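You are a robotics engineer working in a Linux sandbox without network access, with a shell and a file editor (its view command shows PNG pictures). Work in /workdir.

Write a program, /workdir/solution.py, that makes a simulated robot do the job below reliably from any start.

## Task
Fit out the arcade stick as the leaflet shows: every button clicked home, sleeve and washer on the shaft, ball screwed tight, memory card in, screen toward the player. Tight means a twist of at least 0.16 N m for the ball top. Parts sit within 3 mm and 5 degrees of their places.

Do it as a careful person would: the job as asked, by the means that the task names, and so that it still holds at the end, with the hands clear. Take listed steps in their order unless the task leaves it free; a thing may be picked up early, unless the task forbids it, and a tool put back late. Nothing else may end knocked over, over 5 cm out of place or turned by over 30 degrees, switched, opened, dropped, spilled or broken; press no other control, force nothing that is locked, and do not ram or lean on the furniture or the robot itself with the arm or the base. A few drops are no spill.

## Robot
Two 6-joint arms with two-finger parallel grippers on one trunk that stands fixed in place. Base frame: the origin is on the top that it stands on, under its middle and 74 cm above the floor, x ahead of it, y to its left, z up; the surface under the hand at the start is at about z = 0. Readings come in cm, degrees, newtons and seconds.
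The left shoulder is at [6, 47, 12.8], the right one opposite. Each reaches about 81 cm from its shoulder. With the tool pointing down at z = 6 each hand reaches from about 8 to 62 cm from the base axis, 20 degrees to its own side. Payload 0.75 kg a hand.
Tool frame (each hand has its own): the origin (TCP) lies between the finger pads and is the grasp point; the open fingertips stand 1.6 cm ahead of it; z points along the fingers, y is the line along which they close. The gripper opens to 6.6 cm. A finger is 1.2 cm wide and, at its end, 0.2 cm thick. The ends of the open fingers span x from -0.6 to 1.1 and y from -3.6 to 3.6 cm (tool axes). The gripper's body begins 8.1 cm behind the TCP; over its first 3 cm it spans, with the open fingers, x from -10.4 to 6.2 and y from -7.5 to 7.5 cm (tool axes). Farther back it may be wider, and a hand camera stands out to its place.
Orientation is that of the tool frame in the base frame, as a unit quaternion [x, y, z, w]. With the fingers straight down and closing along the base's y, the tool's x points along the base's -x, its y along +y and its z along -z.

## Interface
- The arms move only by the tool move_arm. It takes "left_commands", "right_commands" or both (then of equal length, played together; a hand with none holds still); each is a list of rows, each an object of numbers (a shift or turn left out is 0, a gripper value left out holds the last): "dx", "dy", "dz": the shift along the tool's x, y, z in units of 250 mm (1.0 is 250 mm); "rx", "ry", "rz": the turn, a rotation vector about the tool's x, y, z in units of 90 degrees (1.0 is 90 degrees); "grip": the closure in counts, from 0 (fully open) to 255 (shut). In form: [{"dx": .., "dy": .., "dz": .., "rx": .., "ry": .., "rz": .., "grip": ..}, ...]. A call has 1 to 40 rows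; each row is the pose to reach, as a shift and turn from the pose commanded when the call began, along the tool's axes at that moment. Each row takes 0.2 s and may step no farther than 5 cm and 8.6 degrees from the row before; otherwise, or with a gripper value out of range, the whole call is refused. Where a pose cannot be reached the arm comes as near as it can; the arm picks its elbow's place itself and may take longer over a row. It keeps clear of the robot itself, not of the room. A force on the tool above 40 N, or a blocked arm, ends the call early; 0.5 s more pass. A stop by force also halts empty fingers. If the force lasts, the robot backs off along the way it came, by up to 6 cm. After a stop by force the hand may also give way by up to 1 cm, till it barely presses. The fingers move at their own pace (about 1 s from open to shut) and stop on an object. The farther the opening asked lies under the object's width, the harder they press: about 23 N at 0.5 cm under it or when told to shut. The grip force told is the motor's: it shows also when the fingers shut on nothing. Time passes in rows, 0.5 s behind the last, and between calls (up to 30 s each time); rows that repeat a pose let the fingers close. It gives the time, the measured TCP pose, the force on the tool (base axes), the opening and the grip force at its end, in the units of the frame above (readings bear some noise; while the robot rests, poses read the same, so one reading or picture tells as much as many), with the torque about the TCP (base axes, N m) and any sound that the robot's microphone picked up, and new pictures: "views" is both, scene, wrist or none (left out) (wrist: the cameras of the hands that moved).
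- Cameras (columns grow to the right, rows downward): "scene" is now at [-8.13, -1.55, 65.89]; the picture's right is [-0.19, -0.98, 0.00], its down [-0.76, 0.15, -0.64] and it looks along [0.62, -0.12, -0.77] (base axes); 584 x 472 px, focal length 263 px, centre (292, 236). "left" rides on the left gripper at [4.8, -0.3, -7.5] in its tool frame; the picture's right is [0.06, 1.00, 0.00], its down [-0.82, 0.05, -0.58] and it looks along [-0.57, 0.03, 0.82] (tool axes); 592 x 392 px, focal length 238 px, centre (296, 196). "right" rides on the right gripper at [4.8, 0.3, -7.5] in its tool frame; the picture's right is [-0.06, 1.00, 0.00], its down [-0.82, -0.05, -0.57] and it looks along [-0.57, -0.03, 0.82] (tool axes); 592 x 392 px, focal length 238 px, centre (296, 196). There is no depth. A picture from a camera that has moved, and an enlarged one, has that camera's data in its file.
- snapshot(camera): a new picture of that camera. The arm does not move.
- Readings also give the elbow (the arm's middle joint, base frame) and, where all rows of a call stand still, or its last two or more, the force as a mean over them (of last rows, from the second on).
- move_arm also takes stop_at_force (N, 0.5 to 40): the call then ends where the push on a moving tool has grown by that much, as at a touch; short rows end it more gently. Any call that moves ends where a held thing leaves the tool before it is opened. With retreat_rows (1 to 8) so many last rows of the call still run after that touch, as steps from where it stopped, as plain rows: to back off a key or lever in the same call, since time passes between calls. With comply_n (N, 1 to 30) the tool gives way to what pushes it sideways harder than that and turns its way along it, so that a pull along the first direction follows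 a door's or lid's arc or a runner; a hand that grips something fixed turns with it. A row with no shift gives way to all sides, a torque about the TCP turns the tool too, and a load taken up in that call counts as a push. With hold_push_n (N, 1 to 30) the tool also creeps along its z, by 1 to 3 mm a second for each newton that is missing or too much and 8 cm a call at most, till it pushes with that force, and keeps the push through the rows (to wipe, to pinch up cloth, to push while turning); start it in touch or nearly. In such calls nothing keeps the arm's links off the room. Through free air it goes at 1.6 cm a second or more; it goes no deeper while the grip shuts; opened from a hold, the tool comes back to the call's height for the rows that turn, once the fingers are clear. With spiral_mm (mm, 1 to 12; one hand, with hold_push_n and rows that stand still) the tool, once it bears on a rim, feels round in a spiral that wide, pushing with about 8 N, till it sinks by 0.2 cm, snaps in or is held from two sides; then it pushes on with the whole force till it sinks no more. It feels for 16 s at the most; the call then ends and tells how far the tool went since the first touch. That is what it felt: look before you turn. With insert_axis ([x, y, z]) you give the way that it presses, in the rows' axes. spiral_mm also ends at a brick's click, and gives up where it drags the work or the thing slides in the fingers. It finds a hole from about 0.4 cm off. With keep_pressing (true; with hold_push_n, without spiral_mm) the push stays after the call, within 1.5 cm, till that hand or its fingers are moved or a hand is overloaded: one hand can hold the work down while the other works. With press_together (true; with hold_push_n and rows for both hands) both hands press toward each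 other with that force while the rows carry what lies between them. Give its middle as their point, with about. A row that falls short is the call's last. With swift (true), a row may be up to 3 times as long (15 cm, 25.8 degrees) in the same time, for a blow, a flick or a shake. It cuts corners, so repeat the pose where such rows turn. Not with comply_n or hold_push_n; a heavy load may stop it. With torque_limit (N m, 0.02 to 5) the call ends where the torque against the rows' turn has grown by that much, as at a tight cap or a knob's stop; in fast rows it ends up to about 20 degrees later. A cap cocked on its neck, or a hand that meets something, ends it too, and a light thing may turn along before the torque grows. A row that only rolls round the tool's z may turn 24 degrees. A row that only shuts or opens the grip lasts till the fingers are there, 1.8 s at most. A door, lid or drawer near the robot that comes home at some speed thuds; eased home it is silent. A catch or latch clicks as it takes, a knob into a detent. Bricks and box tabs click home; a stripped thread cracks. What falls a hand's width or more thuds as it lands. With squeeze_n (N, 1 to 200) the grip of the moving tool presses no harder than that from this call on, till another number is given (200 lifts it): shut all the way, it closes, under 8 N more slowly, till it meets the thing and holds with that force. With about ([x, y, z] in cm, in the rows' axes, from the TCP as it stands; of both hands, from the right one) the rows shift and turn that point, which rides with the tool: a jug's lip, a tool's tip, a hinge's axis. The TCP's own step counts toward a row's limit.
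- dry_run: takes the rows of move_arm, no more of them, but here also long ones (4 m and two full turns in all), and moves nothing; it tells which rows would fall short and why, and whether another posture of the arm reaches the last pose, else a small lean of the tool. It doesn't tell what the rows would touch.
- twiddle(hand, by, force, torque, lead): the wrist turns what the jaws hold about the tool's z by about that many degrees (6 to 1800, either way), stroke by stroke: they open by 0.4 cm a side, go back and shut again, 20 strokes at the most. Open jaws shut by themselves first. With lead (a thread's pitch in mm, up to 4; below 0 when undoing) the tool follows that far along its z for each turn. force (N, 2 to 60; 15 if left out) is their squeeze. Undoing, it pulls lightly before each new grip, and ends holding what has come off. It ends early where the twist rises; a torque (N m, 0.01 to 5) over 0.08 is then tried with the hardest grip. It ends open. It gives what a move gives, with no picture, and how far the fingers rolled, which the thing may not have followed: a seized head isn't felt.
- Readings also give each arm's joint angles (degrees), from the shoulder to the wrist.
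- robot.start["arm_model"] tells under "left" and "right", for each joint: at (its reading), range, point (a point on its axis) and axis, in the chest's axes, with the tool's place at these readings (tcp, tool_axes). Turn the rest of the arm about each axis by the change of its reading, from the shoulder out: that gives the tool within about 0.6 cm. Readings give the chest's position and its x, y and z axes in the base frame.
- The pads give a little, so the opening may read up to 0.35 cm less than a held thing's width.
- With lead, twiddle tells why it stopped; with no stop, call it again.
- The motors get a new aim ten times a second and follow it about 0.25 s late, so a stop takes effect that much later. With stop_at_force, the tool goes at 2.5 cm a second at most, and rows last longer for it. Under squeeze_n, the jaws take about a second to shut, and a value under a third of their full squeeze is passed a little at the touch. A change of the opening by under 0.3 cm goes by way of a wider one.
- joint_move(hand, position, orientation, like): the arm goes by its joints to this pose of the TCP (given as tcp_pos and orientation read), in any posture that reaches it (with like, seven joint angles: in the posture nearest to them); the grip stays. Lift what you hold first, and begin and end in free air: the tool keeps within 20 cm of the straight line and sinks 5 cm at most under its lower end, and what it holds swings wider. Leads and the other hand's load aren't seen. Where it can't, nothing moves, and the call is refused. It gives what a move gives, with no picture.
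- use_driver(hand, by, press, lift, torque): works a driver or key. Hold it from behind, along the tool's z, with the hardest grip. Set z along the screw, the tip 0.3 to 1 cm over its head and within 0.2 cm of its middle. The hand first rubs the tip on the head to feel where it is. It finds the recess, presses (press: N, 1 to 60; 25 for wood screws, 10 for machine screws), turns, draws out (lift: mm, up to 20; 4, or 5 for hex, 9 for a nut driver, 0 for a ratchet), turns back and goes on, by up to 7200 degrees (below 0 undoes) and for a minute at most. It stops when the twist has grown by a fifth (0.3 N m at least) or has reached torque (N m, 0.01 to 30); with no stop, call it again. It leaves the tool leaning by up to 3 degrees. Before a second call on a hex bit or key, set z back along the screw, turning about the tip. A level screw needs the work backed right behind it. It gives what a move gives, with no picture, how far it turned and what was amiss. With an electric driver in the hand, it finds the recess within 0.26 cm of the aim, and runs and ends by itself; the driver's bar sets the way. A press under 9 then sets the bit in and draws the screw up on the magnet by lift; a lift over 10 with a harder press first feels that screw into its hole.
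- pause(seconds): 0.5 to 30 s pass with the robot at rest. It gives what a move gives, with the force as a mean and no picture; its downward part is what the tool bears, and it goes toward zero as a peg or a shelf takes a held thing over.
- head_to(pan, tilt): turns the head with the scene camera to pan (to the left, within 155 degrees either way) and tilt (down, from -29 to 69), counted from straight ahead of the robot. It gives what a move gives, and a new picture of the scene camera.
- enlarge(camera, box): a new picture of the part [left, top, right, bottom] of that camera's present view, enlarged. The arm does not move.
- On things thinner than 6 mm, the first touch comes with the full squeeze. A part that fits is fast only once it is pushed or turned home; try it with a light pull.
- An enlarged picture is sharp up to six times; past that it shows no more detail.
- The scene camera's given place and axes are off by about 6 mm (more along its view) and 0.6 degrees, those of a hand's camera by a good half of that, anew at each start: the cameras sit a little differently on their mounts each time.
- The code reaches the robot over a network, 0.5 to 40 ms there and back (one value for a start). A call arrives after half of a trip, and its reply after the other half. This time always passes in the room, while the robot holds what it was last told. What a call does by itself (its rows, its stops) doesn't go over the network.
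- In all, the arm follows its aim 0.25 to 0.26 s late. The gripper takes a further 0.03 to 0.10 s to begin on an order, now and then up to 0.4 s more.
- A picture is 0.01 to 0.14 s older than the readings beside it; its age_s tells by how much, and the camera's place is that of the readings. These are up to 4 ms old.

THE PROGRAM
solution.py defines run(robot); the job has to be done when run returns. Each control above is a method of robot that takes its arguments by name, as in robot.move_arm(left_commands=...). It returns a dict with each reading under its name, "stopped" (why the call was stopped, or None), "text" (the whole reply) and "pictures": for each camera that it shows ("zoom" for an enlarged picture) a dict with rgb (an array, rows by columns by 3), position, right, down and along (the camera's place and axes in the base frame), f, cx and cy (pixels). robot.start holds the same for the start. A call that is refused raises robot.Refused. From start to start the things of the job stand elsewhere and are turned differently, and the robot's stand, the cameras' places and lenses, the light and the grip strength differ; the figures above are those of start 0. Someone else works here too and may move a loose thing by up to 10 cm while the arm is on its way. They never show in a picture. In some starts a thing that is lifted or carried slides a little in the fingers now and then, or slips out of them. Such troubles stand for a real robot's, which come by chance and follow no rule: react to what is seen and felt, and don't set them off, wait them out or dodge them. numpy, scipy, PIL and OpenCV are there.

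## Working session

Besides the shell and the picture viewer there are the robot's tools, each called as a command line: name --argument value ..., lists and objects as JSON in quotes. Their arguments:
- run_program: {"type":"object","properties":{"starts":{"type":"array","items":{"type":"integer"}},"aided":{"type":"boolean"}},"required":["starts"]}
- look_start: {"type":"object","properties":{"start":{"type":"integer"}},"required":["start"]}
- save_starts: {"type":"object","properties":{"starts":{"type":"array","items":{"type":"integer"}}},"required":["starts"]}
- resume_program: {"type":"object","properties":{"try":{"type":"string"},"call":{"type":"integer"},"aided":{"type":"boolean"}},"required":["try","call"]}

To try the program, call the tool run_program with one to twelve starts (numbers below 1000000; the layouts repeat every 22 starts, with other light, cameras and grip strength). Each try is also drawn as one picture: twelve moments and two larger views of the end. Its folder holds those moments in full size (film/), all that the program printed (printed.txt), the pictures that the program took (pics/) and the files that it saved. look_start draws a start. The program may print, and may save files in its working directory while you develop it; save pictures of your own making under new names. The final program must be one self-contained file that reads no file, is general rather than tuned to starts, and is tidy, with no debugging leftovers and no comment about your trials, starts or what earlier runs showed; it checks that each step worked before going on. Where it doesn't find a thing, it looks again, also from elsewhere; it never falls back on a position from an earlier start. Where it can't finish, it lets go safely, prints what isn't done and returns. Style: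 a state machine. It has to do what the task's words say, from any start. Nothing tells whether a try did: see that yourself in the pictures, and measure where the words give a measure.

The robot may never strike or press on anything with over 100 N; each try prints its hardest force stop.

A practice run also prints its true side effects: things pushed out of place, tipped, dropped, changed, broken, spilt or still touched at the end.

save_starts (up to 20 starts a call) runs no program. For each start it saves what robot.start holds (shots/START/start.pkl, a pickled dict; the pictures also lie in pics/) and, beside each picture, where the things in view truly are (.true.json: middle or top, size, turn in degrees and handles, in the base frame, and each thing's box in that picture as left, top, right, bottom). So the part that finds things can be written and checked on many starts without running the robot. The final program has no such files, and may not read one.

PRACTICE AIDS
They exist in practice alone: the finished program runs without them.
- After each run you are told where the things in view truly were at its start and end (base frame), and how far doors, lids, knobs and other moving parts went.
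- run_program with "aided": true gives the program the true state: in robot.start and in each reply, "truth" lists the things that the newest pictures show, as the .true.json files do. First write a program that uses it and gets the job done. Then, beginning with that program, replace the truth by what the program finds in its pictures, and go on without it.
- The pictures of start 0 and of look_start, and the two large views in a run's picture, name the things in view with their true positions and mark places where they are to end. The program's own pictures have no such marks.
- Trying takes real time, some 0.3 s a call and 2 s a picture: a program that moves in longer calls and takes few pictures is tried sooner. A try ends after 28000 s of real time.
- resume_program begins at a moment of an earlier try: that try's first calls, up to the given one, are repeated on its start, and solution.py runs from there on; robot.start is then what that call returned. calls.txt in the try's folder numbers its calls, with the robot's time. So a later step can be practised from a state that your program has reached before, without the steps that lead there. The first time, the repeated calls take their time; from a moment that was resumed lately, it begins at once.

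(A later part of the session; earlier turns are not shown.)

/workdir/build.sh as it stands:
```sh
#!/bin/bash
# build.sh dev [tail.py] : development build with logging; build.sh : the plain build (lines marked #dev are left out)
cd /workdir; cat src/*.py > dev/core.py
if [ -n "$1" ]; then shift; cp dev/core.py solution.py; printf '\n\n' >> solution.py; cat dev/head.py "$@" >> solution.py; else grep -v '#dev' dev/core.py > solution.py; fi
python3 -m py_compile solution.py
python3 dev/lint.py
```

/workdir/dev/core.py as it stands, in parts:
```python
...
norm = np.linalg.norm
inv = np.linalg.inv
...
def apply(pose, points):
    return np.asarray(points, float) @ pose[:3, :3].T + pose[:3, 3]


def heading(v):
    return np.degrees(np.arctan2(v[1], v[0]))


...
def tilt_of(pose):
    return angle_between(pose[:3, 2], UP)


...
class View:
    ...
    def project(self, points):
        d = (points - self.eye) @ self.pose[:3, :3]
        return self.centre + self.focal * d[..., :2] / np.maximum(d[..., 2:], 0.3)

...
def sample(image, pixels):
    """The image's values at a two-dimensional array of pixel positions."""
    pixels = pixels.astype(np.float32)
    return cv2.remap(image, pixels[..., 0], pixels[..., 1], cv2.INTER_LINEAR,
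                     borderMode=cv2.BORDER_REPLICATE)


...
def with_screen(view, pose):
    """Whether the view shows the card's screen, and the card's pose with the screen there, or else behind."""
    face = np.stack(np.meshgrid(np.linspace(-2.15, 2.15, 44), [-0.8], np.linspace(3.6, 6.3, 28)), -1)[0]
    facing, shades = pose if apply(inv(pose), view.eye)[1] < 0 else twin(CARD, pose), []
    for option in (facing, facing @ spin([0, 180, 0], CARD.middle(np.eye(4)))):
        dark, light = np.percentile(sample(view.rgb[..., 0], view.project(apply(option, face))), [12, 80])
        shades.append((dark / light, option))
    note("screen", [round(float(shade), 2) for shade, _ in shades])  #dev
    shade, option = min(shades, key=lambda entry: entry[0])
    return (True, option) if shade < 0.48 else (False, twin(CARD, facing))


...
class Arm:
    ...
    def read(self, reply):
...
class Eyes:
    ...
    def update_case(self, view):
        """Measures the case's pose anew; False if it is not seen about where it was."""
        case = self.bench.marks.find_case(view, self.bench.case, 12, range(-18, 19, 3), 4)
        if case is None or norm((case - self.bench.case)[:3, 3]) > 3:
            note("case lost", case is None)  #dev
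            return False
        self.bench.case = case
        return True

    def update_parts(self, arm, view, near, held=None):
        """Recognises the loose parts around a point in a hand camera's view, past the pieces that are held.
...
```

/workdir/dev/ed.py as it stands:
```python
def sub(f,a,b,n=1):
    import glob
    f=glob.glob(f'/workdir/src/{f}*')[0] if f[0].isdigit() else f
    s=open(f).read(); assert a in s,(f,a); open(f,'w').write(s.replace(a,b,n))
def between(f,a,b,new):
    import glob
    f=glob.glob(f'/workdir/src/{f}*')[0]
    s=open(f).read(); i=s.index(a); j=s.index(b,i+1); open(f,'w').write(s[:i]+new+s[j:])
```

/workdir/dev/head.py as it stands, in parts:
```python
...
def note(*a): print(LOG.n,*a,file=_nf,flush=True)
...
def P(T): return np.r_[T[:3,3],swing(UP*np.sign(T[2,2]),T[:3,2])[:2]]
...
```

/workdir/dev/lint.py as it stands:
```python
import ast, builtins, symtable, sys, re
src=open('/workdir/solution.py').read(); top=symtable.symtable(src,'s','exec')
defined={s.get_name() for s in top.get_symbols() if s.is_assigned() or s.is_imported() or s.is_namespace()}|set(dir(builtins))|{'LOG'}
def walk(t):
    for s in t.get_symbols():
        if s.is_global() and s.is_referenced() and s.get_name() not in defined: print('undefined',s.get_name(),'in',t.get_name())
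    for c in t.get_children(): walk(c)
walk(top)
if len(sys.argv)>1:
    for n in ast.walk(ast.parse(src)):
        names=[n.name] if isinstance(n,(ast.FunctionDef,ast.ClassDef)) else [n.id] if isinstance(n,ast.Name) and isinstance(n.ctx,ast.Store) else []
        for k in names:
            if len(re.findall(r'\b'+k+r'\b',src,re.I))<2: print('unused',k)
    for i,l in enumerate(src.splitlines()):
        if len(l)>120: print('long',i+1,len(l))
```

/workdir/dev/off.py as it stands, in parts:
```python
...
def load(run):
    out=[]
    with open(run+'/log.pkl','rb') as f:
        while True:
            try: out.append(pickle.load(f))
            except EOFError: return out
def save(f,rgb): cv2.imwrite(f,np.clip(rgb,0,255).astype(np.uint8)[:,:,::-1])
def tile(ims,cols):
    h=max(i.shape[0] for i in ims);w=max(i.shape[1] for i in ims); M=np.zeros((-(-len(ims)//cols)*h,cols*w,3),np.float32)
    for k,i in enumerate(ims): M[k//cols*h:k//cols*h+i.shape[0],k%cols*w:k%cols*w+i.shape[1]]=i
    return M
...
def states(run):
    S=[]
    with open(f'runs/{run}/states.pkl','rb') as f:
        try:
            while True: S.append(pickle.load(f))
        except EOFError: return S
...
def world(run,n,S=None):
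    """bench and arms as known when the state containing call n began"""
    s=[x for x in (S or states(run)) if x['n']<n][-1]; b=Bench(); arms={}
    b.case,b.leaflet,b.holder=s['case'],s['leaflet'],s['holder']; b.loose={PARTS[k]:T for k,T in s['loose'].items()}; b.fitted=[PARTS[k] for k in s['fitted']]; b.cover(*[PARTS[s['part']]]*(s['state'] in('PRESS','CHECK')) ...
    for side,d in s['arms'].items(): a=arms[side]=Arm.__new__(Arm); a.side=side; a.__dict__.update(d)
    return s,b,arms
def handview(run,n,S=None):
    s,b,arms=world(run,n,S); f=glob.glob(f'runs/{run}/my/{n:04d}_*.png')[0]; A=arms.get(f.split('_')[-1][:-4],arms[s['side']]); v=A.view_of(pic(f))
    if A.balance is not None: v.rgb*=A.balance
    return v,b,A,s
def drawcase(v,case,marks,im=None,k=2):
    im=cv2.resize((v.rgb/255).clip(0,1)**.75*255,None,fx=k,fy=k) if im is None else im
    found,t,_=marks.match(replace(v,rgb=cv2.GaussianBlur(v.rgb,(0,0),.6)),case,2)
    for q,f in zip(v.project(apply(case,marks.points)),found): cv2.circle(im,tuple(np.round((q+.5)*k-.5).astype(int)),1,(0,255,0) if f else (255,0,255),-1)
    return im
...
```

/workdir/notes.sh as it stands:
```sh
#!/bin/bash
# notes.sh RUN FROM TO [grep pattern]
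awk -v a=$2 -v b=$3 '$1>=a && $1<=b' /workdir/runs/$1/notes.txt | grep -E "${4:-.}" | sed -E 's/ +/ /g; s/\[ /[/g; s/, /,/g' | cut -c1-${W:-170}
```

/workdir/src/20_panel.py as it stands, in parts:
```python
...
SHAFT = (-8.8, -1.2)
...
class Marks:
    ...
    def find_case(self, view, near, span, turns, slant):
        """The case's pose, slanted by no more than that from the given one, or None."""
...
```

```bash
cd /workdir && grep -E "screen|examined" runs/041*/notes.txt | grep -A1 screen | grep -v "^--" | sed 's/runs.041_//;s/.notes.txt//' | cut -c1-100; grep -n -E "==.*(memory|sleeve)" runs/041_start72/notes.txt
```

```text
start53:282 screen [0.86, 0.83]
start53:282 examined False 177 [ 0. -0.  1.] []
start66:275 screen [0.2, 0.79]
start66:275 examined True 3 [ 0. -0.  1.] []
start66:311 screen [0.19, 0.83]
start66:311 examined True 91 [-0.01  0.01  1.  ] []
start67:293 screen [0.85, 0.75]
start67:293 examined False 133 [-0.  0.  1.] []
start69:304 screen [0.15, 0.83]
start69:304 examined True -35 [ 0. -0.  1.] []
start69:335 screen [0.17, 0.81]
start69:335 examined True -61 [-0.  0.  1.] []
start70:281 screen [0.17, 0.8]
start70:281 examined True 4 [ 0. -0.  1.] []
start71:296 screen [0.14, 0.82]
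start71:296 examined True -110 [ 0. -0.  1.] []
start72:294 screen [0.47, 0.75]
start72:294 examined True -90 [ 0. -0.  1.] []
start74:312 screen [0.16, 0.82]
start74:312 examined True -117 [0. 0. 1.] []
start74:337 screen [0.19, 0.83]
start74:337 examined True -90 [-0.  0.  1.] []
start75:314 screen [0.9, 0.87]
start75:314 examined False 178 [ 0. -0.  1.] []
start76:260 screen [0.16, 0.78]
start76:260 examined True -79 [-0.  0.  1.] []
start95:282 screen [0.95, 0.8]
start95:282 examined False -108 [0. 0. 1.] []
225:291 == CHOOSE memory card right 390.1
226:291 == EXAMINE memory card right 390.1
230:294 == CHOOSE memory card right 393.8
232:294 == GRASP memory card right 393.8
237:303 == CARRY memory card right 410.4
240:305 == INSERT memory card right 413.8
252:318 == PRESS memory card right 430.6
258:326 == CHECK memory card right 439.7
261:328 == CHOOSE sleeve right 440.6
263:328 == GRASP sleeve right 440.6
268:337 == CARRY sleeve right 459.1
271:339 == INSERT sleeve right 462.9
281:352 == CHECK sleeve right 479.8
```

```bash
cd /workdir && cat runs/0[234]*/notes.txt | grep " screen " | sed 's/.*\[//;s/\]//' | awk -F, '{print ($1<$2)?$1+0:$2+0}' | sort -n | uniq -c | awk '{printf "%s:%s ",$2,$1}'; cat > /tmp/t.py <<'EOF'
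from off import *
save('/tmp/m1.png',tile([handview(r,n)[0].rgb for r,n in (('041_start72',293),('041_start72',294),('041_start66',275),('041_start67',293),('041_start72',327),('041_start71',329))  if glob.glob(f'runs/{r}/my/{n:04d}_*.png')],2))
EOF
rm -f /tmp/m?.png; ./py /tmp/t.py
```

```text
0:51 0.14:1 0.15:1 0.16:10 0.17:3 0.18:3 0.19:5 0.2:4 0.23:1 0.24:1 0.26:1 0.47:1 0.71:1 0.75:1 0.76:1 0.77:1 0.78:2 0.8:1 0.81:2 0.83:1 0.84:1 0.87:1 0.88:1 
```

View /tmp/m1.png

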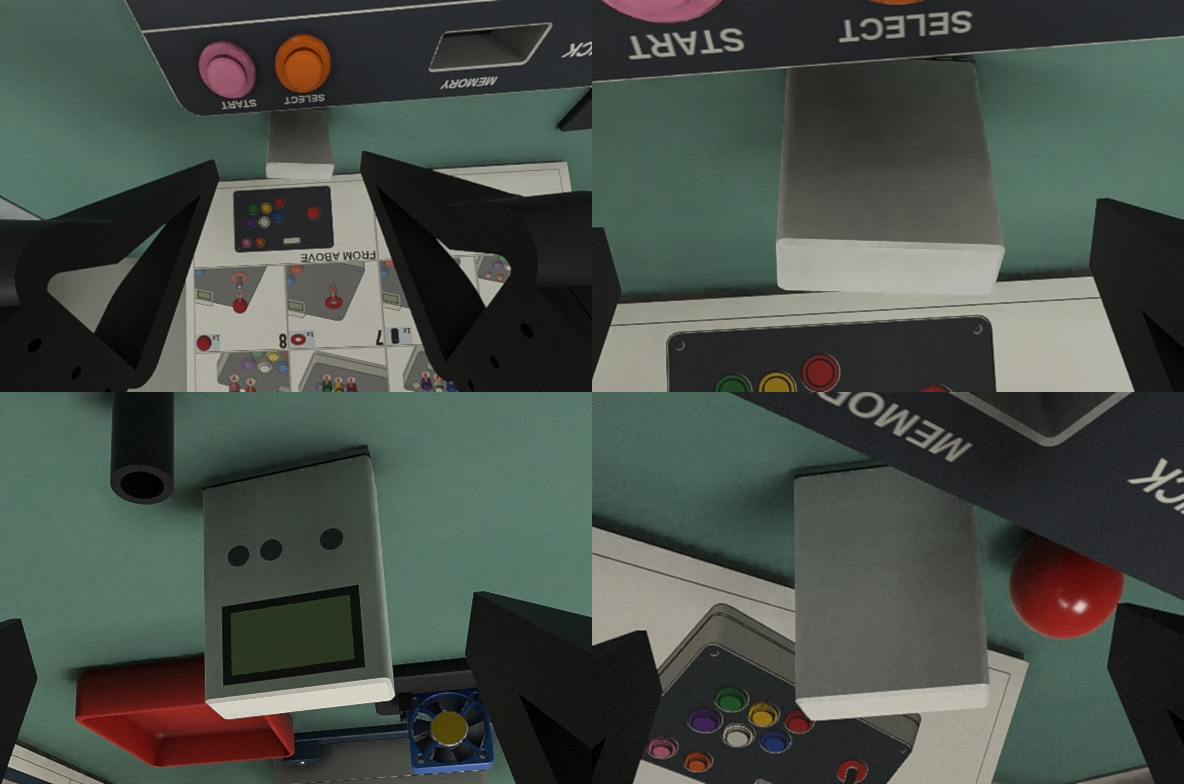

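```bash
cd /workdir && cat > /tmp/e.py <<'EOF'
from ed import *
sub('30','''        dark, light = np.percentile(sample(view.rgb[..., 0], view.project(apply(option, face))), [12, 80])
        shades.append((dark / light, option))
''','''        rows = sample(view.rgb[..., 0], view.project(apply(option, face))).T + 1
        margins = np.minimum(rows[:, :8].max(1), rows[:, -8:].max(1))
        shades.append((np.percentile(rows[:, 3:-3].min(1) / margins, 45), option))
''')
sub('60','''        """Measures the case's pose anew; False if it is not seen about where it was."""
        case = self.bench.marks.find_case(view, self.bench.case, 12, range(-18, 19, 3), 4)
        if case is None or norm((case - self.bench.case)[:3, 3]) > 3:
            note("case lost", case is None)  #dev
            return False
        self.bench.case = case
        return True
''','''        """Measures the case's pose anew; False if it is not seen about where it was."""
        before = self.bench.case
        case = self.bench.marks.find_case(view, before, 12, range(-18, 19, 3), 4)
        if case is None or norm((case - before)[:3, 3]) > 3: note("case lost", case is None)  #dev
        if case is None:
            return False
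        self.bench.case = case
        return norm((case - before)[:3, 3]) < 3
''')
EOF
./py /tmp/e.py; ./build.sh dev; cat > dev/chk_screen.py <<'EOF'
from off import *
import re
out=[]
for f in sorted(glob.glob('runs/0[234]*/notes.txt')):
    run=f.split('/')[1]
    if not os.path.exists(f'runs/{run}/states.pkl'): continue
    S=states(run)
    for n,old in re.findall(r'(\d+) screen (.*)',open(f).read()):
        n=int(n)
        try:
            v=handview(run,n,S)[0]; pose=[s for s in S if s['n']>=n][0]['loose']['memory card']
        except Exception as e: continue
        got=[]; core.note=lambda *a:got.append(a[1]); with_screen(v,pose)
        out.append((min(got[0]),max(got[0]),f'{run}:{n}',old[:14]))
out.sort(); print([o[0] for o in out]); print(sorted(o[1] for o in out)[:8]); print([o for o in out if .27<o[0]<.75])
EOF
./py dev/chk_screen.py;  W=150 ./notes.sh 041_start95 405 520 | grep -v "free twist\|== SCREW" | head -60
```

```text
[0.09, 0.1, 0.1, 0.11, 0.11, 0.11, 0.12, 0.13, 0.13, 0.13, 0.14, 0.14, 0.14, 0.15, 0.15, 0.15, 0.15, 0.15, 0.15, 0.15, 0.15, 0.15, 0.15, 0.15, 0.15, 0.15, 0.16, 0.16, 0.16, 0.16, 0.16, 0.16, 0.16, 0.16, 0.16, 0.17, 0.18, 0.19, 0.19, 0.19, 0.19, 0.21, 0.26, 0.26, 0.26, 0.27, 0.3, 0.3, 0.33, 0.4, 0.49, 0.57, 0.76, 0.81, 0.82, 0.84, 0.85, 0.87, 0.88, 0.88, 0.88, 0.89, 0.9, 0.9, 0.9, 0.9, 0.91, 0.91, 0.91, 0.91, 0.92, 0.92, 0.92, 0.93, 0.93, 0.93, 0.93, 0.93, 0.93, 0.94, 0.94, 0.94, 0.94, 0.94, 0.95, 0.95, 0.95, 0.95, 0.96, 0.96, 0.97, 0.97, 0.97, 0.97, 1.0]
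[0.48, 0.69, 0.74, 0.88, 0.88, 0.88, 0.88, 0.89]
[(0.3, 0.48, '032_start22:328', '[0.19, 0.85]'), (0.3, 0.97, '033_start52:305', '[0.16, 0.83]'), (0.33, 0.69, '032_start30:322', '[0.24, 0.82]'), (0.4, 0.88, '031_start5:748', '-1.0 0.38'), (0.49, 0.74, '031_start5:726', '1.0 0.83'), (0.57, 0.94, '041_start69:335', '[0.17, 0.81]')]
407 swept [-0.04 -0.01 3.47 0.1 -0.16] [-0.1 0.2 -1.3] []
410 swept [0.01 0.03 3.41 0.06 -0.27] [0.6 -3.1 1.1] []
413 swept [-0.06 -0.01 3.41 0.1 -0.16] [-1.6 1.3 -0.7] []
413 tipped 0.1898253686771169 []
413 == THREAD ball top left 617.7
415 held [-0.01 0.04 2.1 0.26 -0.25] 0.94 3.32
415 first stroke [0.03 0.1 3.27 -0.15 -0.14] [-0.7 2.9 -6.4] []
418 over_seat [-0.04 0.02 0.54 0.06 0.05] 0.72
422 stroke 0.0579056798733249 [0.1 -3.4 0.5] []
425 over_seat [-0.02 0.02 0.52 -0.02 -0.02] 0.62
429 stroke 0.05123961443999261 [-0.6 -0.7 0.5] []
432 over_seat [-0.04 0.02 0.37 0.03 0. ] 0.69
434 stroke 0.006706744756622083 [1.1 -3. 4.9] []
437 over_seat [-0.01 0.02 0.33 -0.05 -0.02] 0.66
440 stroke 0.05066993212511371 [3.7 -8.5 0.6] []
443 over_seat [-0. 0.01 0.3 -0.05 0.01] 0.72
446 stroke 0.014661504528696735 [-0.8 2.6 0.6] []
449 over_seat [-0.01 0.02 0.19 0.03 0.05] 0.62
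452 stroke 0.04221064384071455 [-3.3 7.3 0.6] []
455 over_seat [0. 0.01 0.14 0.05 0.02] 0.73
458 stroke 0.07187611042401325 [-0.1 -2.3 -0.6] []
461 over_seat [0.01 0.02 0.1 -0. 0.04] 0.64
464 stroke -0.02773946758958078 [1. -3.1 0.3] []
467 over_seat [-0.01 0.02 0.04 0.01 0.08] 0.83
471 stroke 0.014052410276320714 [0.1 -2.7 1. ] []
471 == TIGHTEN ball top left 721.0
474 case lost False
476 == CHECK ball top left 727.6
478 case lost False
478 check None []
478 == CHECK ball top left 728.5
480 case lost False
480 check None []
480 == SURVEY ball top left 732.0
487 survey True {'ball t': [22.4,-1.8,5.3]}
487 == CHOOSE ball top left 738.6
487 == EXAMINE ball top left 738.6
489 locate True 0 0.66 [19.92 -1.22 5.37 -0. -0. ] []
490 examined False 0 [0. 0. 1.] []
494 locate True 0 0.44 [20.44 -2.36 5.37 0. 0. ] []
496 locate True 0 0.44 [21.27 -1.78 5.26 0. -0. ] []
498 locate True 0 0.36 [19.93 -1.71 5.32 -0. 0. ] []
500 locate True 0 0.66 [20.57 -0.99 5.6 -0. -0. ] []
501 examined True -12 [-0.07 -0.6 -0.8 ] []
501 == CHOOSE ball top right 779.8
501 choose 58.2 right 4.4 [20.54 -1.29 7.55 37.74 -4.47]
501 == GRASP ball top right 779.8
503 locate True 0 0.61 [20.43 -0.48 10.21 -37.02 4.39] []
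505 locate False 0 0.91 [20.46 -0.59 10.66 -37.02 4.39] []
508 gripped [-0.04 -0.07 0.11 -0.43 0.44] 3.29 3.5 hold [1.49 0.04 0.23 0.18 -74.8 ]
510 held [1.61 -0.02 0.27 0.18 -74.8 ] 0.86 3.29
510 == PUT_DOWN ball top right 822.9
511 !! blocked stopped in row 38 (right hand): the held thing left the tool; the commanded pose is now the measured one 
511 == RECOVER ball top right 833.2
514 == SURVEY ball top right 835.0
```

```bash
cd /workdir && cat > /tmp/t.py <<'EOF'
from off import *
run='041_start95'; S=states(run); ims=[]
for s in S:
    if 380<s['n']<560 and s['state'] not in ('CHOOSE',): print(s['n'],s['state'],P(s['case']),heading(s['case'][:,0]).round(1),apply(s['case'],[*SHAFT,0]))
for n in (461,467,474,478):
    v,b,A,s=handview(run,n); c=b.marks.find_case(v,b.case,12,range(-60,61,3),4); print(n,P(c),heading(c[:,0]),apply(c,[*SHAFT,0]),b.marks.count)
    ims.append(drawcase(v,c,b.marks,k=1))
save('/tmp/m1.png',tile(ims,2))
for n,name,kw,r in load('runs/'+run)[464:475]: print(n,name,{k:(len(v) if isinstance(v,list) else v) for k,v in kw.items()},r.get('clock'),r.get('left_grip_width'),r.get('left_grasp_force'),r.get('left_ft_torque'),[l for l in r['text'].splitlines() if 'heard' in l])
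EOF
rm -f /tmp/m?.png; ./py /tmp/t.py
```

```text
383 CHECK [ 26.85 -13.5    5.3    0.14  -0.04] -91.1 [25.82 -4.67  5.32]
385 EXAMINE [ 26.85 -13.47   5.29   0.14   0.01] -91.1 [25.82 -4.65  5.31]
388 GRASP [ 26.85 -13.47   5.29   0.14   0.01] -91.1 [25.82 -4.65  5.31]
397 CARRY [ 26.85 -13.47   5.29   0.14   0.01] -91.1 [25.82 -4.65  5.31]
399 INSERT [ 26.92 -13.44   5.28   0.13  -0.02] -91.0 [25.88 -4.62  5.3 ]
413 THREAD [ 26.93 -13.47   5.27   0.12  -0.01] -91.0 [25.89 -4.64  5.29]
415 SCREW [ 26.69 -13.4    5.3    0.22   0.03] -91.1 [25.66 -4.58  5.33]
422 SCREW [ 26.91 -13.24   5.28   0.24  -0.02] -90.8 [25.83 -4.42  5.32]
429 SCREW [ 26.71 -12.88   5.28   0.19  -0.05] -90.3 [25.55 -4.08  5.31]
434 SCREW [ 26.63 -12.71   5.29   0.2   -0.03] -90.1 [25.44 -3.9   5.32]
440 SCREW [ 26.56 -12.62   5.31   0.18  -0.04] -90.2 [25.39 -3.81  5.34]
446 SCREW [ 26.58 -12.58   5.34   0.2   -0.07] -90.0 [25.38 -3.78  5.37]
452 SCREW [ 26.52 -12.49   5.3    0.21  -0.05] -89.9 [25.31 -3.69  5.33]
458 SCREW [ 26.42 -12.08   5.31   0.18  -0.07] -89.9 [25.19 -3.29  5.34]
464 SCREW [ 26.3  -11.76   5.29   0.19  -0.05] -89.2 [24.98 -2.98  5.32]
471 TIGHTEN [ 23.87 -13.07   5.3    0.17   0.04] -85.1 [21.92 -4.41  5.33]
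476 CHECK [ 23.87 -13.07   5.3    0.17   0.04] -85.1 [21.92 -4.41  5.33]
478 CHECK [ 23.87 -13.07   5.3    0.17   0.04] -85.1 [21.92 -4.41  5.33]
480 SURVEY [ 23.87 -13.07   5.3    0.17   0.04] -85.1 [21.92 -4.41  5.33]
487 EXAMINE [ 23.07 -10.46   5.3    0.     0.  ] -83.1 [20.82 -1.87  5.3 ]
501 GRASP [ 23.07 -10.46   5.3    0.     0.  ] -83.1 [20.82 -1.87  5.3 ]
510 PUT_DOWN [ 23.07 -10.46   5.3    0.     0.  ] -83.1 [20.82 -1.87  5.3 ]
511 RECOVER [ 23.07 -10.46   5.3    0.     0.  ] -83.1 [20.82 -1.87  5.3 ]
514 SURVEY [ 23.07 -10.46   5.3    0.     0.  ] -83.1 [20.82 -1.87  5.3 ]
521 EXAMINE [ 33.78 -34.77   5.3    0.     0.  ] -110.3 [ 35.71 -26.1    5.3 ]
528 GRASP [ 33.78 -34.77   5.3    0.     0.  ] -110.3 [ 35.71 -26.1    5.3 ]
537 PUT_DOWN [ 33.78 -34.77   5.3    0.     0.  ] -110.3 [ 35.71 -26.1    5.3 ]
538 RECOVER [ 33.78 -34.77   5.3    0.     0.  ] -110.3 [ 35.71 -26.1    5.3 ]
540 PUT_DOWN [ 33.78 -34.77   5.3    0.     0.  ] -110.3 [ 35.71 -26.1    5.3 ]
541 RECOVER [ 33.78 -34.77   5.3    0.     0.  ] -110.3 [ 35.71 -26.1    5.3 ]
543 PUT_DOWN [ 33.78 -34.77   5.3    0.     0.  ] -110.3 [ 35.71 -26.1    5.3 ]
544 RECOVER [ 33.78 -34.77   5.3    0.     0.  ] -110.3 [ 35.71 -26.1    5.3 ]
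546 SEARCH [ 33.78 -34.77   5.3    0.     0.  ] -110.3 [ 35.71 -26.1    5.3 ]
548 SEARCH [ 33.78 -34.77   5.3    0.     0.  ] -110.3 [ 35.71 -26.1    5.3 ]
550 SEARCH [ 33.78 -34.77   5.3    0.     0.  ] -110.3 [ 35.71 -26.1    5.3 ]
552 SEARCH [ 33.78 -34.77   5.3    0.     0.  ] -110.3 [ 35.71 -26.1    5.3 ]
554 SEARCH [ 33.78 -34.77   5.3    0.     0.  ] -110.3 [ 35.71 -26.1    5.3 ]
556 SEARCH [ 33.78 -34.77   5.3    0.     0.  ] -110.3 [ 35.71 -26.1    5.3 ]
558 SEARCH [ 33.78 -34.77   5.3    0.     0.  ] -110.3 [ 35.71 -26.1    5.3 ]
461 [ 26.3  -11.76   5.29   0.19  -0.05] -89.22369108597766 [24.98 -2.98  5.32] 147
467 [ 23.87 -13.07   5.3    0.17   0.04] -85.10155952205572 [21.92 -4.41  5.33] 140
474 [ 22.08 -10.3    5.33   0.16   0.07] -82.97126218977655 [19.82 -1.72  5.35] 264
478 [ 22.08 -10.3    5.29   0.16  -0.04] -82.97530940796825 [19.81 -1.71  5.31] 334
464 move_arm {'left_commands': 14} 707.5 0.0 25.0 [-0.02, 0.04, -0.03] []
465 move_arm {'left_commands': 2} 708.4 4.74 0.1 [-0.02, -0.01, 0.02] []
466 move_arm {'left_commands': 14} 711.7 4.84 4.1 [-0.26, 0.01, -0.67] []
467 snapshot {'camera': 'left'} None None None None []
468 move_arm {'left_commands': 10} 714.6 4.74 0.0 [0.06, 0.0, 0.02] []
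469 move_arm {'left_commands': 8} 716.8 4.74 0.1 [-0.08, -0.03, 0.0] []
470 move_arm {'left_commands': 2, 'squeeze_n': 8} 717.7 3.56 0.5 [0.01, 0.08, -0.01] []
471 move_arm {'left_commands': 14} 721.0 0.0 0.0 [-0.05, 0.01, 0.01] []
472 move_arm {'left_commands': 2} 721.9 4.71 0.0 [0.06, -0.04, 0.01] []
473 move_arm {'left_commands': 8} 724.2 4.71 0.1 [0.05, 0.02, 0.01] []
474 snapshot {'camera': 'left'} None None None None []
```

View /tmp/m1.png

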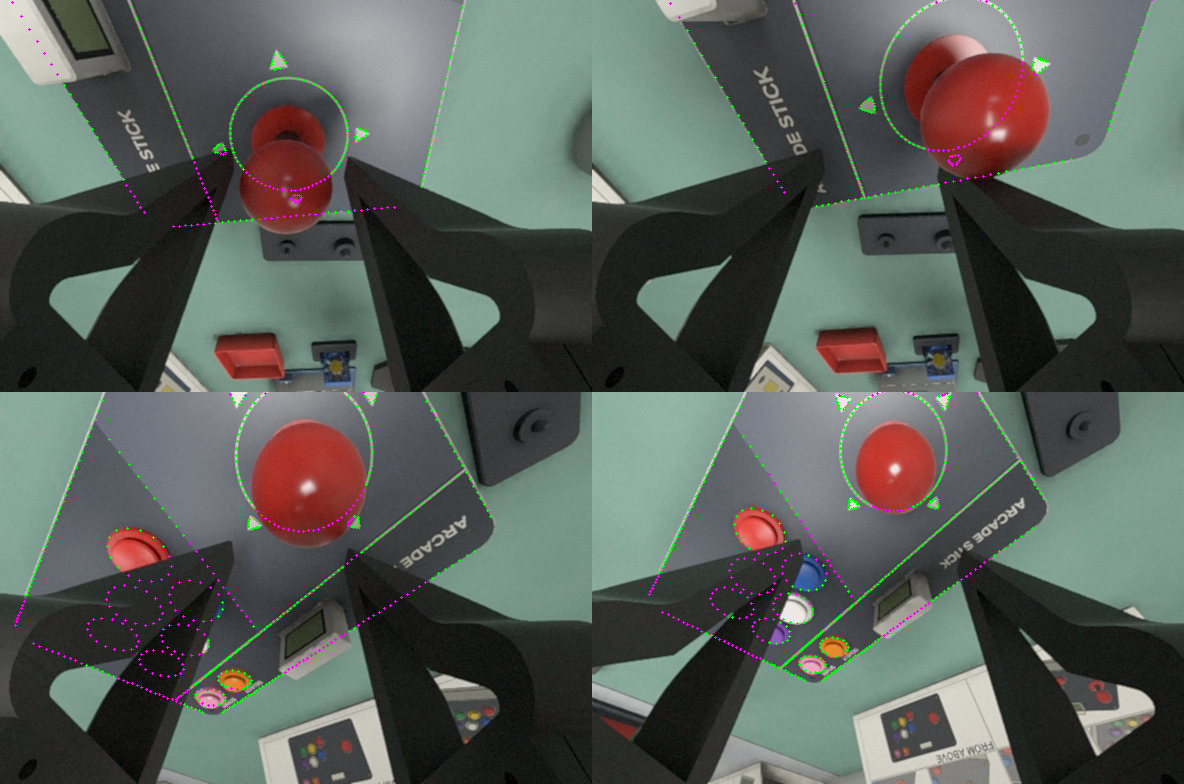

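```bash
cd /workdir && cat > dev/chk_screw.py <<'EOF'
from off import *
for run in [os.path.basename(r) for a in sys.argv[1:] for r in sorted(glob.glob(f'runs/{a}*'))]:
    S=states(run); L=load('runs/'+run); out=[]; P0=[]
    for s,s2 in zip(S,S[1:]):
        if s['state']!='SCREW': continue
        _,b,arms=world(run,s['n']+1,S); A=arms[s['side']]; A.sounds=''
        g=[x for x in L[s['n']+1:s2['n']+1] if x[2].get('squeeze_n')]
        if not g: continue
        A.read(g[0][3]); c=apply(s2['case'],[*SHAFT,2.7+1.55+.25]); p=apply(inv(A.pose),c); o=A.opening; t=tilt_of(A.pose); A.read(L[s2['n']][3])
        out.append(f'({p[0]:.1f},{p[1]:.1f},{p[2]:.1f} {o:.1f}>{A.opening:.1f})'); P0.append(c)
    if out: print(run[4:],s['side'][0],f'tilt {180-t:.0f} drift {norm(P0[-1]-P0[0]):.1f}',''.join(out[:9]))
EOF
./py dev/chk_screw.py 041 033; grep calib runs/041_start95/notes.txt
```

```text
start53 r tilt 0 drift 0.0 (-0.1,0.0,0.9 3.5>3.4)(-0.0,0.1,0.7 3.4>3.4)(-0.1,0.1,0.8 3.5>3.4)(-0.1,0.1,0.6 3.4>3.4)(0.1,0.1,0.5 3.4>3.4)(0.1,0.1,0.5 3.5>3.4)(0.1,0.1,0.4 3.5>3.5)
start66 r tilt 0 drift 0.1 (-0.1,-0.1,0.7 3.5>3.3)(-0.2,-0.1,0.7 3.5>3.4)(-0.0,-0.2,0.6 3.5>3.4)(-0.0,-0.1,0.6 3.5>3.3)(-0.1,-0.2,0.3 3.4>3.3)(-0.1,-0.1,0.3 3.7>3.4)(-0.1,-0.1,0.3 3.5>3.4)
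start67 r tilt 0 drift 0.5 (-0.0,0.0,0.7 3.6>3.3)(-0.0,0.0,0.7 3.5>3.3)(0.0,-0.1,0.7 3.6>3.3)(0.1,-0.0,0.5 3.5>3.4)(-0.1,0.0,0.4 3.5>3.3)(-0.0,-0.0,0.3 3.6>3.3)(-0.1,0.0,0.3 3.6>3.3)
start69 r tilt 0 drift 0.0 (0.0,0.0,0.7 3.4>3.4)(0.1,0.1,0.6 3.5>3.3)(0.1,0.1,0.6 3.5>3.4)(0.1,0.0,0.6 3.5>3.4)(0.0,0.0,0.6 3.5>3.4)(0.1,0.0,0.3 3.4>3.4)(0.2,0.0,0.3 3.5>3.4)
start70 l tilt 0 drift 0.1 (0.1,-0.0,0.9 3.4>3.3)(0.1,-0.0,0.6 3.3>3.3)(0.0,-0.1,0.5 3.4>3.3)(0.1,-0.1,0.1 3.5>3.2)(-0.0,0.0,0.4 3.5>3.3)(0.0,-0.0,0.2 3.5>3.3)(-0.0,-0.0,0.5 3.4>3.4)
start71 r tilt 0 drift 0.2 (0.1,-0.2,0.7 3.3>3.3)(0.1,-0.1,0.6 3.6>3.4)(0.0,-0.1,0.7 3.4>3.4)(0.0,-0.0,0.5 3.7>3.4)(-0.0,-0.1,0.5 3.4>3.4)(-0.0,-0.1,0.3 3.5>3.4)(-0.0,-0.1,0.3 3.5>3.4)
start72 r tilt 0 drift 0.1 (0.2,0.1,0.5 3.5>3.2)(0.1,0.1,0.5 3.6>3.3)(0.0,0.0,0.6 3.3>3.3)(0.1,0.1,0.4 3.5>3.3)(0.0,0.0,0.4 3.3>3.3)(0.1,0.0,0.3 3.4>3.3)(0.0,0.0,0.2 3.4>3.4)
start74 r tilt 0 drift 0.1 (-0.2,-0.1,0.5 3.3>3.3)(-0.0,-0.0,0.6 3.5>3.3)(0.1,0.0,0.5 3.5>3.4)(0.0,-0.0,0.6 3.3>3.3)(-0.1,-0.1,0.6 3.4>3.4)(-0.1,-0.0,0.6 3.6>3.4)(-0.1,-0.0,0.6 3.4>3.5)
start75 r tilt 0 drift 0.0 (-0.0,-0.1,0.7 3.5>3.3)(-0.1,-0.2,0.7 3.4>3.4)(-0.1,-0.2,0.7 3.4>3.4)(-0.0,-0.2,0.6 3.4>3.4)(-0.0,-0.2,0.5 3.4>3.4)(-0.0,-0.2,0.4 3.4>3.4)(-0.1,-0.2,0.3 3.4>3.4)
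start76 r tilt 0 drift 0.2 (-0.1,-0.1,0.7 3.4>3.3)(-0.1,-0.1,0.7 3.5>3.4)(0.0,-0.0,0.6 3.5>3.3)(-0.2,-0.0,0.5 3.5>3.3)(-0.1,-0.0,0.5 3.5>3.4)(-0.1,-0.0,0.5 3.5>3.4)(0.0,0.0,0.3 3.5>3.4)
start95 r tilt 0 drift 19.0 (0.3,-0.1,0.4 3.5>3.1)(0.2,-0.1,0.6 3.7>3.3)(0.1,0.0,0.4 3.2>3.2)(0.1,-0.0,-0.1 3.6>3.1)(0.1,0.1,0.5 3.5>3.4)(0.3,0.1,-0.1 3.1>3.1)(0.2,0.0,0.3 3.6>3.3)(0.1,-0.0,-0.3 3.5>0.0)(0.2,-0.0,0.3 3.6>0.0)
start28 r tilt 0 drift 0.0 (-0.1,-0.1,0.7 3.7>3.3)(-0.0,0.1,0.7 3.4>3.4)(0.0,0.1,0.7 3.4>3.3)(-0.0,0.1,0.6 3.4>3.4)(-0.0,0.1,0.4 3.5>3.4)(-0.1,0.1,0.3 3.4>3.4)(-0.1,-0.0,0.3 3.7>3.4)
start44 r tilt 0 drift 0.5 (-0.0,-0.0,0.8 3.6>3.3)(0.0,-0.1,0.6 3.6>3.3)(-0.1,-0.2,0.7 3.4>3.4)(-0.0,-0.1,0.6 3.5>3.3)(0.0,-0.1,0.4 3.5>3.4)(-0.0,-0.0,0.3 3.7>3.4)(-0.0,-0.1,0.3 3.6>3.4)
start45 r tilt 0 drift 0.9 (0.1,-0.0,0.7 3.6>3.3)(0.1,0.1,0.7 3.3>3.3)(-0.0,0.1,0.5 3.5>3.3)(0.1,0.0,0.7 3.6>3.4)(0.0,0.1,0.6 3.5>3.4)(0.0,0.0,0.4 3.6>3.3)(-0.0,0.1,0.4 3.4>3.4)
start46 r tilt 0 drift 0.1 (0.1,0.0,0.9 3.5>3.3)(0.0,0.0,0.8 3.6>3.4)(-0.0,0.1,0.7 3.4>3.4)(-0.0,0.1,0.7 3.5>3.4)(-0.0,0.1,0.7 3.5>3.4)(-0.0,0.0,0.6 3.5>3.4)(0.0,0.0,0.3 3.5>3.4)
start47 r tilt 0 drift 0.3 (-0.1,-0.0,0.8 3.5>3.4)(-0.2,-0.1,0.6 3.6>3.3)(-0.2,-0.1,0.7 3.7>3.4)(-0.0,-0.1,0.5 3.4>3.4)(-0.2,-0.0,0.5 3.3>3.3)(-0.2,-0.0,0.4 3.5>3.4)(-0.2,-0.0,0.4 3.5>3.4)
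start48 r tilt 0 drift 0.6 (0.1,0.2,0.8 3.4>3.3)(0.0,0.1,0.4 3.6>3.3)(0.1,0.2,0.5 3.3>3.3)(0.1,0.1,0.3 3.5>3.3)(-0.0,0.2,0.3 3.4>3.3)(-0.1,0.1,0.3 3.6>3.3)(0.0,0.2,0.1 3.4>3.3)
start50 r tilt 0 drift 0.3 (-0.0,0.0,0.8 3.5>3.4)(-0.0,0.0,0.8 3.5>3.4)(-0.1,0.0,0.7 3.4>3.3)(0.0,0.0,0.5 3.6>3.4)(-0.1,-0.0,0.4 3.5>3.3)(-0.1,0.0,0.4 3.5>3.3)(-0.1,0.0,0.4 3.5>3.4)
start52 r tilt 0 drift 0.3 (0.1,-0.1,0.7 3.5>3.4)(-0.1,-0.1,0.6 3.3>3.3)(-0.0,-0.1,0.5 3.5>3.3)(0.0,0.0,0.4 3.7>3.3)(0.0,-0.1,0.4 3.5>3.3)(-0.1,-0.1,0.5 3.4>3.4)(-0.1,-0.1,0.4 3.4>3.4)
start54 r tilt 0 drift 0.6 (0.1,0.0,0.6 3.6>3.3)(0.2,0.0,0.6 3.6>3.3)(0.1,0.0,0.6 3.6>3.3)(0.1,0.1,0.5 3.4>3.4)(0.1,0.1,0.6 3.4>3.4)(0.1,0.0,0.5 3.6>3.4)(0.1,-0.0,0.3 3.6>3.4)
start73 l tilt 0 drift 0.2 (0.1,-0.0,0.7 3.4>3.2)(0.0,-0.0,0.7 3.5>3.2)(0.2,-0.1,0.4 3.3>3.3)(0.1,0.0,0.3 3.5>3.2)(-0.0,0.1,0.2 3.6>3.1)(0.1,0.1,0.1 3.5>3.2)(0.0,-0.1,0.2 3.4>3.3)
13 calib right [-0.51 -0.12  0.24  1.43  1.12 -0.57 -0.   -0.07 -0.01 -0.38 -0.31 -0.06  0.12  0.01] mount [ 5.47  0.21 -7.83] 1.0 res [0.02 0.01 0.02]
328 calib left [ 1.29 -0.16  0.13 -3.87  2.62 -0.63  0.16 -0.3  -0.01  0.28 -0.67  0.14  0.09 -0.02] mount [ 4.89 -0.01 -7.34] 1.0 res [0.03 0.02 0.02]
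```

```bash
cd /workdir && cat > /tmp/t.py <<'EOF'
from off import *
run=sys.argv[1]; a,b_=int(sys.argv[2]),int(sys.argv[3]); S=states(run)
s,b,arms=world(run,a); A=arms[s['side']]; A.sounds=''
for n,name,kw,r in load('runs/'+run)[a:b_]:
    if name!='move_arm': print(n,name); continue
    A.read(r); s2=[x for x in S if x['n']>=n][0]; c=apply(s2['case'],[*SHAFT,4.5])
    print(n,len(kw[A.side+'_commands']),apply(inv(A.pose),c),P(A.pose),A.q,A.opening,A.force)
EOF
./py /tmp/t.py 041_start95 434 472
```

```text
434 14 [ 0.15 -0.04  0.31] [25.3  -3.86 10.13  0.47  0.38] [-70.44  42.51  49.16   3.69  86.32 149.77] 3.25 [ 1.1 -3.   4.9]
435 2 [ 0.05 -0.07  0.2 ] [25.3  -3.85 10.04  0.47  0.38] [-70.44  42.49  49.37   3.69  86.12 149.87] 4.74 [ 1.7 -2.5 -0.2]
436 14 [ 0.05 -0.17  0.11] [25.22 -3.75  9.94  0.75  0.5 ] [ -70.48   42.45   49.62    3.68   86.22 -149.54] 4.74 [-0.7  0.8 -1.5]
437 snapshot
438 3 [ 0.1  -0.04 -0.04] [25.36 -3.72  9.8   0.49  0.27] [ -70.37   42.2    50.37    3.8    85.4  -149.65] 4.74 [ 2.6 -6.7  0.7]
439 2 [ 0.09 -0.05 -0.05] [25.35 -3.73  9.79  0.49  0.27] [ -70.38   42.22   50.35    3.8    85.4  -149.66] 3.56 [ 0.8 -2.6  0.1]
440 14 [-0.13 -0.08 -0.15] [25.44 -3.97  9.68 -0.24  0.01] [-70.38  42.18  50.61   3.78  84.4  149.37] 3.1 [ 3.7 -8.5  0.6]
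441 2 [-0.12 -0.05 -0.43] [25.44 -3.92  9.44 -0.14 -0.03] [-70.39  42.16  51.11   3.85  84.   149.58] 4.71 [ 1.5 -5.9  0.9]
442 14 [-0.04  0.07 -0.38] [25.44 -3.85  9.49 -0.11  0.07] [ -70.33   42.02   51.27    3.77   84.03 -149.11] 4.71 [-0.6  2.7 -2.1]
443 snapshot
444 4 [0.08 0.03 0.54] [25.41 -3.73 10.41  0.13 -0.02] [ -70.38   41.74   50.02    3.94   85.75 -149.21] 4.71 [-2.5  3.7 -1.9]
445 2 [0.06 0.06 0.52] [25.44 -3.75 10.39  0.04 -0.1 ] [ -70.37   41.72   50.09    3.98   85.6  -149.21] 3.5 [ 0.6 -2.4  0. ]
446 14 [ 0.18 -0.04  0.52] [25.21 -3.72 10.39  0.14  0.13] [-70.52  41.57  50.36   3.81  85.65 150.02] 3.35 [-0.8  2.6  0.6]
447 2 [ 0.05 -0.04  0.57] [25.24 -3.71 10.4   0.13  0.13] [-70.49  41.57  50.36   3.8   85.65 150.31] 4.65 [ 1.2 -3.1  0. ]
448 14 [ 0.04 -0.12  0.47] [25.19 -3.65 10.3   0.23  0.21] [ -70.5    41.49   50.68    3.76   85.53 -149.18] 4.65 [ 0.3 -0.2 -0.9]
449 snapshot
450 3 [ 0.06 -0.12  0.2 ] [25.19 -3.63 10.03  0.23  0.21] [ -70.49   41.47   51.24    3.76   85.   -149.21] 4.65 [ 1.2 -3.9  0.7]
451 2 [ 0.26  0.07 -0.12] [25.42 -3.46  9.71  0.55  0.18] [ -70.26   41.58   51.65    3.9    84.76 -149.17] 3.13 [ 2.1 -4.7  4.5]
452 14 [ 0.57  0.17 -0.19] [24.96 -3.21  9.66  1.54  0.61] [-70.59  41.53  51.84   3.84  85.68 149.79] 3.1 [-3.3  7.3  0.6]
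453 2 [ 0.14 -0.12 -0.2 ] [25.   -3.3   9.64  1.24  0.47] [-70.59  41.49  51.97   3.87  85.28 149.99] 4.71 [ 1.8 -5.   0.9]
454 14 [ 0.11 -0.24 -0.44] [24.97 -3.14  9.4   1.75  0.58] [ -70.6    41.59   52.24    3.95   85.42 -149.76] 4.71 [ 1.8 -4.4 -0.2]
455 snapshot
456 4 [ 0.16 -0.07  0.25] [25.15 -3.13 10.09 -0.02  0.14] [ -70.33   39.85   54.04    3.74   83.55 -149.3 ] 4.71 [ 0.1 -2.1  0. ]
457 2 [0.2  0.01 0.26] [25.23 -3.1  10.09 -0.1   0.07] [ -70.26   39.75   54.21    3.77   83.37 -149.32] 3.56 [ 1. -3.  1.]
458 14 [0.35 0.03 0.13] [24.93 -3.06  9.97  0.16  0.48] [-70.44  39.76  54.44   3.49  83.52 149.63] 3.32 [-0.1 -2.3 -0.6]
459 2 [-0.01 -0.07  0.16] [24.94 -3.05  9.98  0.26  0.44] [-70.45  39.81  54.32   3.56  83.67 149.87] 4.71 [-0.9  1.7 -1.2]
460 14 [-0.09 -0.06  0.1 ] [24.9  -3.07  9.92  0.18  0.45] [ -70.48   39.77   54.51    3.52   83.45 -149.44] 4.71 [ 1.1 -3.5  0.6]
461 snapshot
462 3 [ 0.08  0.   -0.2 ] [24.99 -2.91  9.62  0.49  0.09] [ -70.5    39.66   55.28    3.96   82.96 -149.7 ] 4.71 [ 2.7 -6.5  0.5]
463 2 [ 0.13 -0.05 -0.29] [24.95 -2.85  9.53  0.58  0.17] [ -70.5    39.6    55.56    3.93   82.85 -149.71] 3.53 [-0.5  0.5 -1.5]
464 14 [ 0.03 -0.01 -0.26] [24.94 -2.98  9.56  0.2   0.21] [-70.49  39.59  55.52   3.75  82.56 149.64] 0.0 [ 1.  -3.1  0.3]
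465 2 [-1.46  3.01 -0.27] [24.94 -2.97  9.55  0.19  0.22] [-70.48  39.56  55.59   3.74  82.51 149.85] 4.74 [-0.7 -0.6 -0.1]
466 14 [ 2.78  2.89 -0.37] [25.31 -2.25  9.51  1.51  0.17] [ -70.03   39.28   56.2     4.26   83.4  -146.83] 4.84 [-0.9 16.3  5. ]
467 snapshot
468 10 [ 0.01 -0.05  3.78] [21.87 -4.39 13.61 -0.14 -0.04] [ -74.12   39.94   47.16    3.87   90.17 -151.02] 4.74 [ 2.3 -4.1  2.1]
469 8 [ 0.19 -0.06  0.27] [21.91 -4.22 10.1   0.26 -0.  ] [ -74.07   39.97   53.81    3.95   83.87 -150.67] 4.74 [-1.   4.4 -2.4]
470 2 [ 0.2  -0.02  0.29] [21.94 -4.22 10.12  0.27  0.16] [ -73.98   40.07   53.59    3.8    84.05 -150.72] 3.56 [ 1.4 -2.4 -0.5]
471 14 [0.21 0.05 0.2 ] [21.8  -4.24 10.02  0.2  -0.01] [-74.18  39.89  54.09   3.95  83.61 148.57] 0.0 [ 0.1 -2.7  1. ]
```

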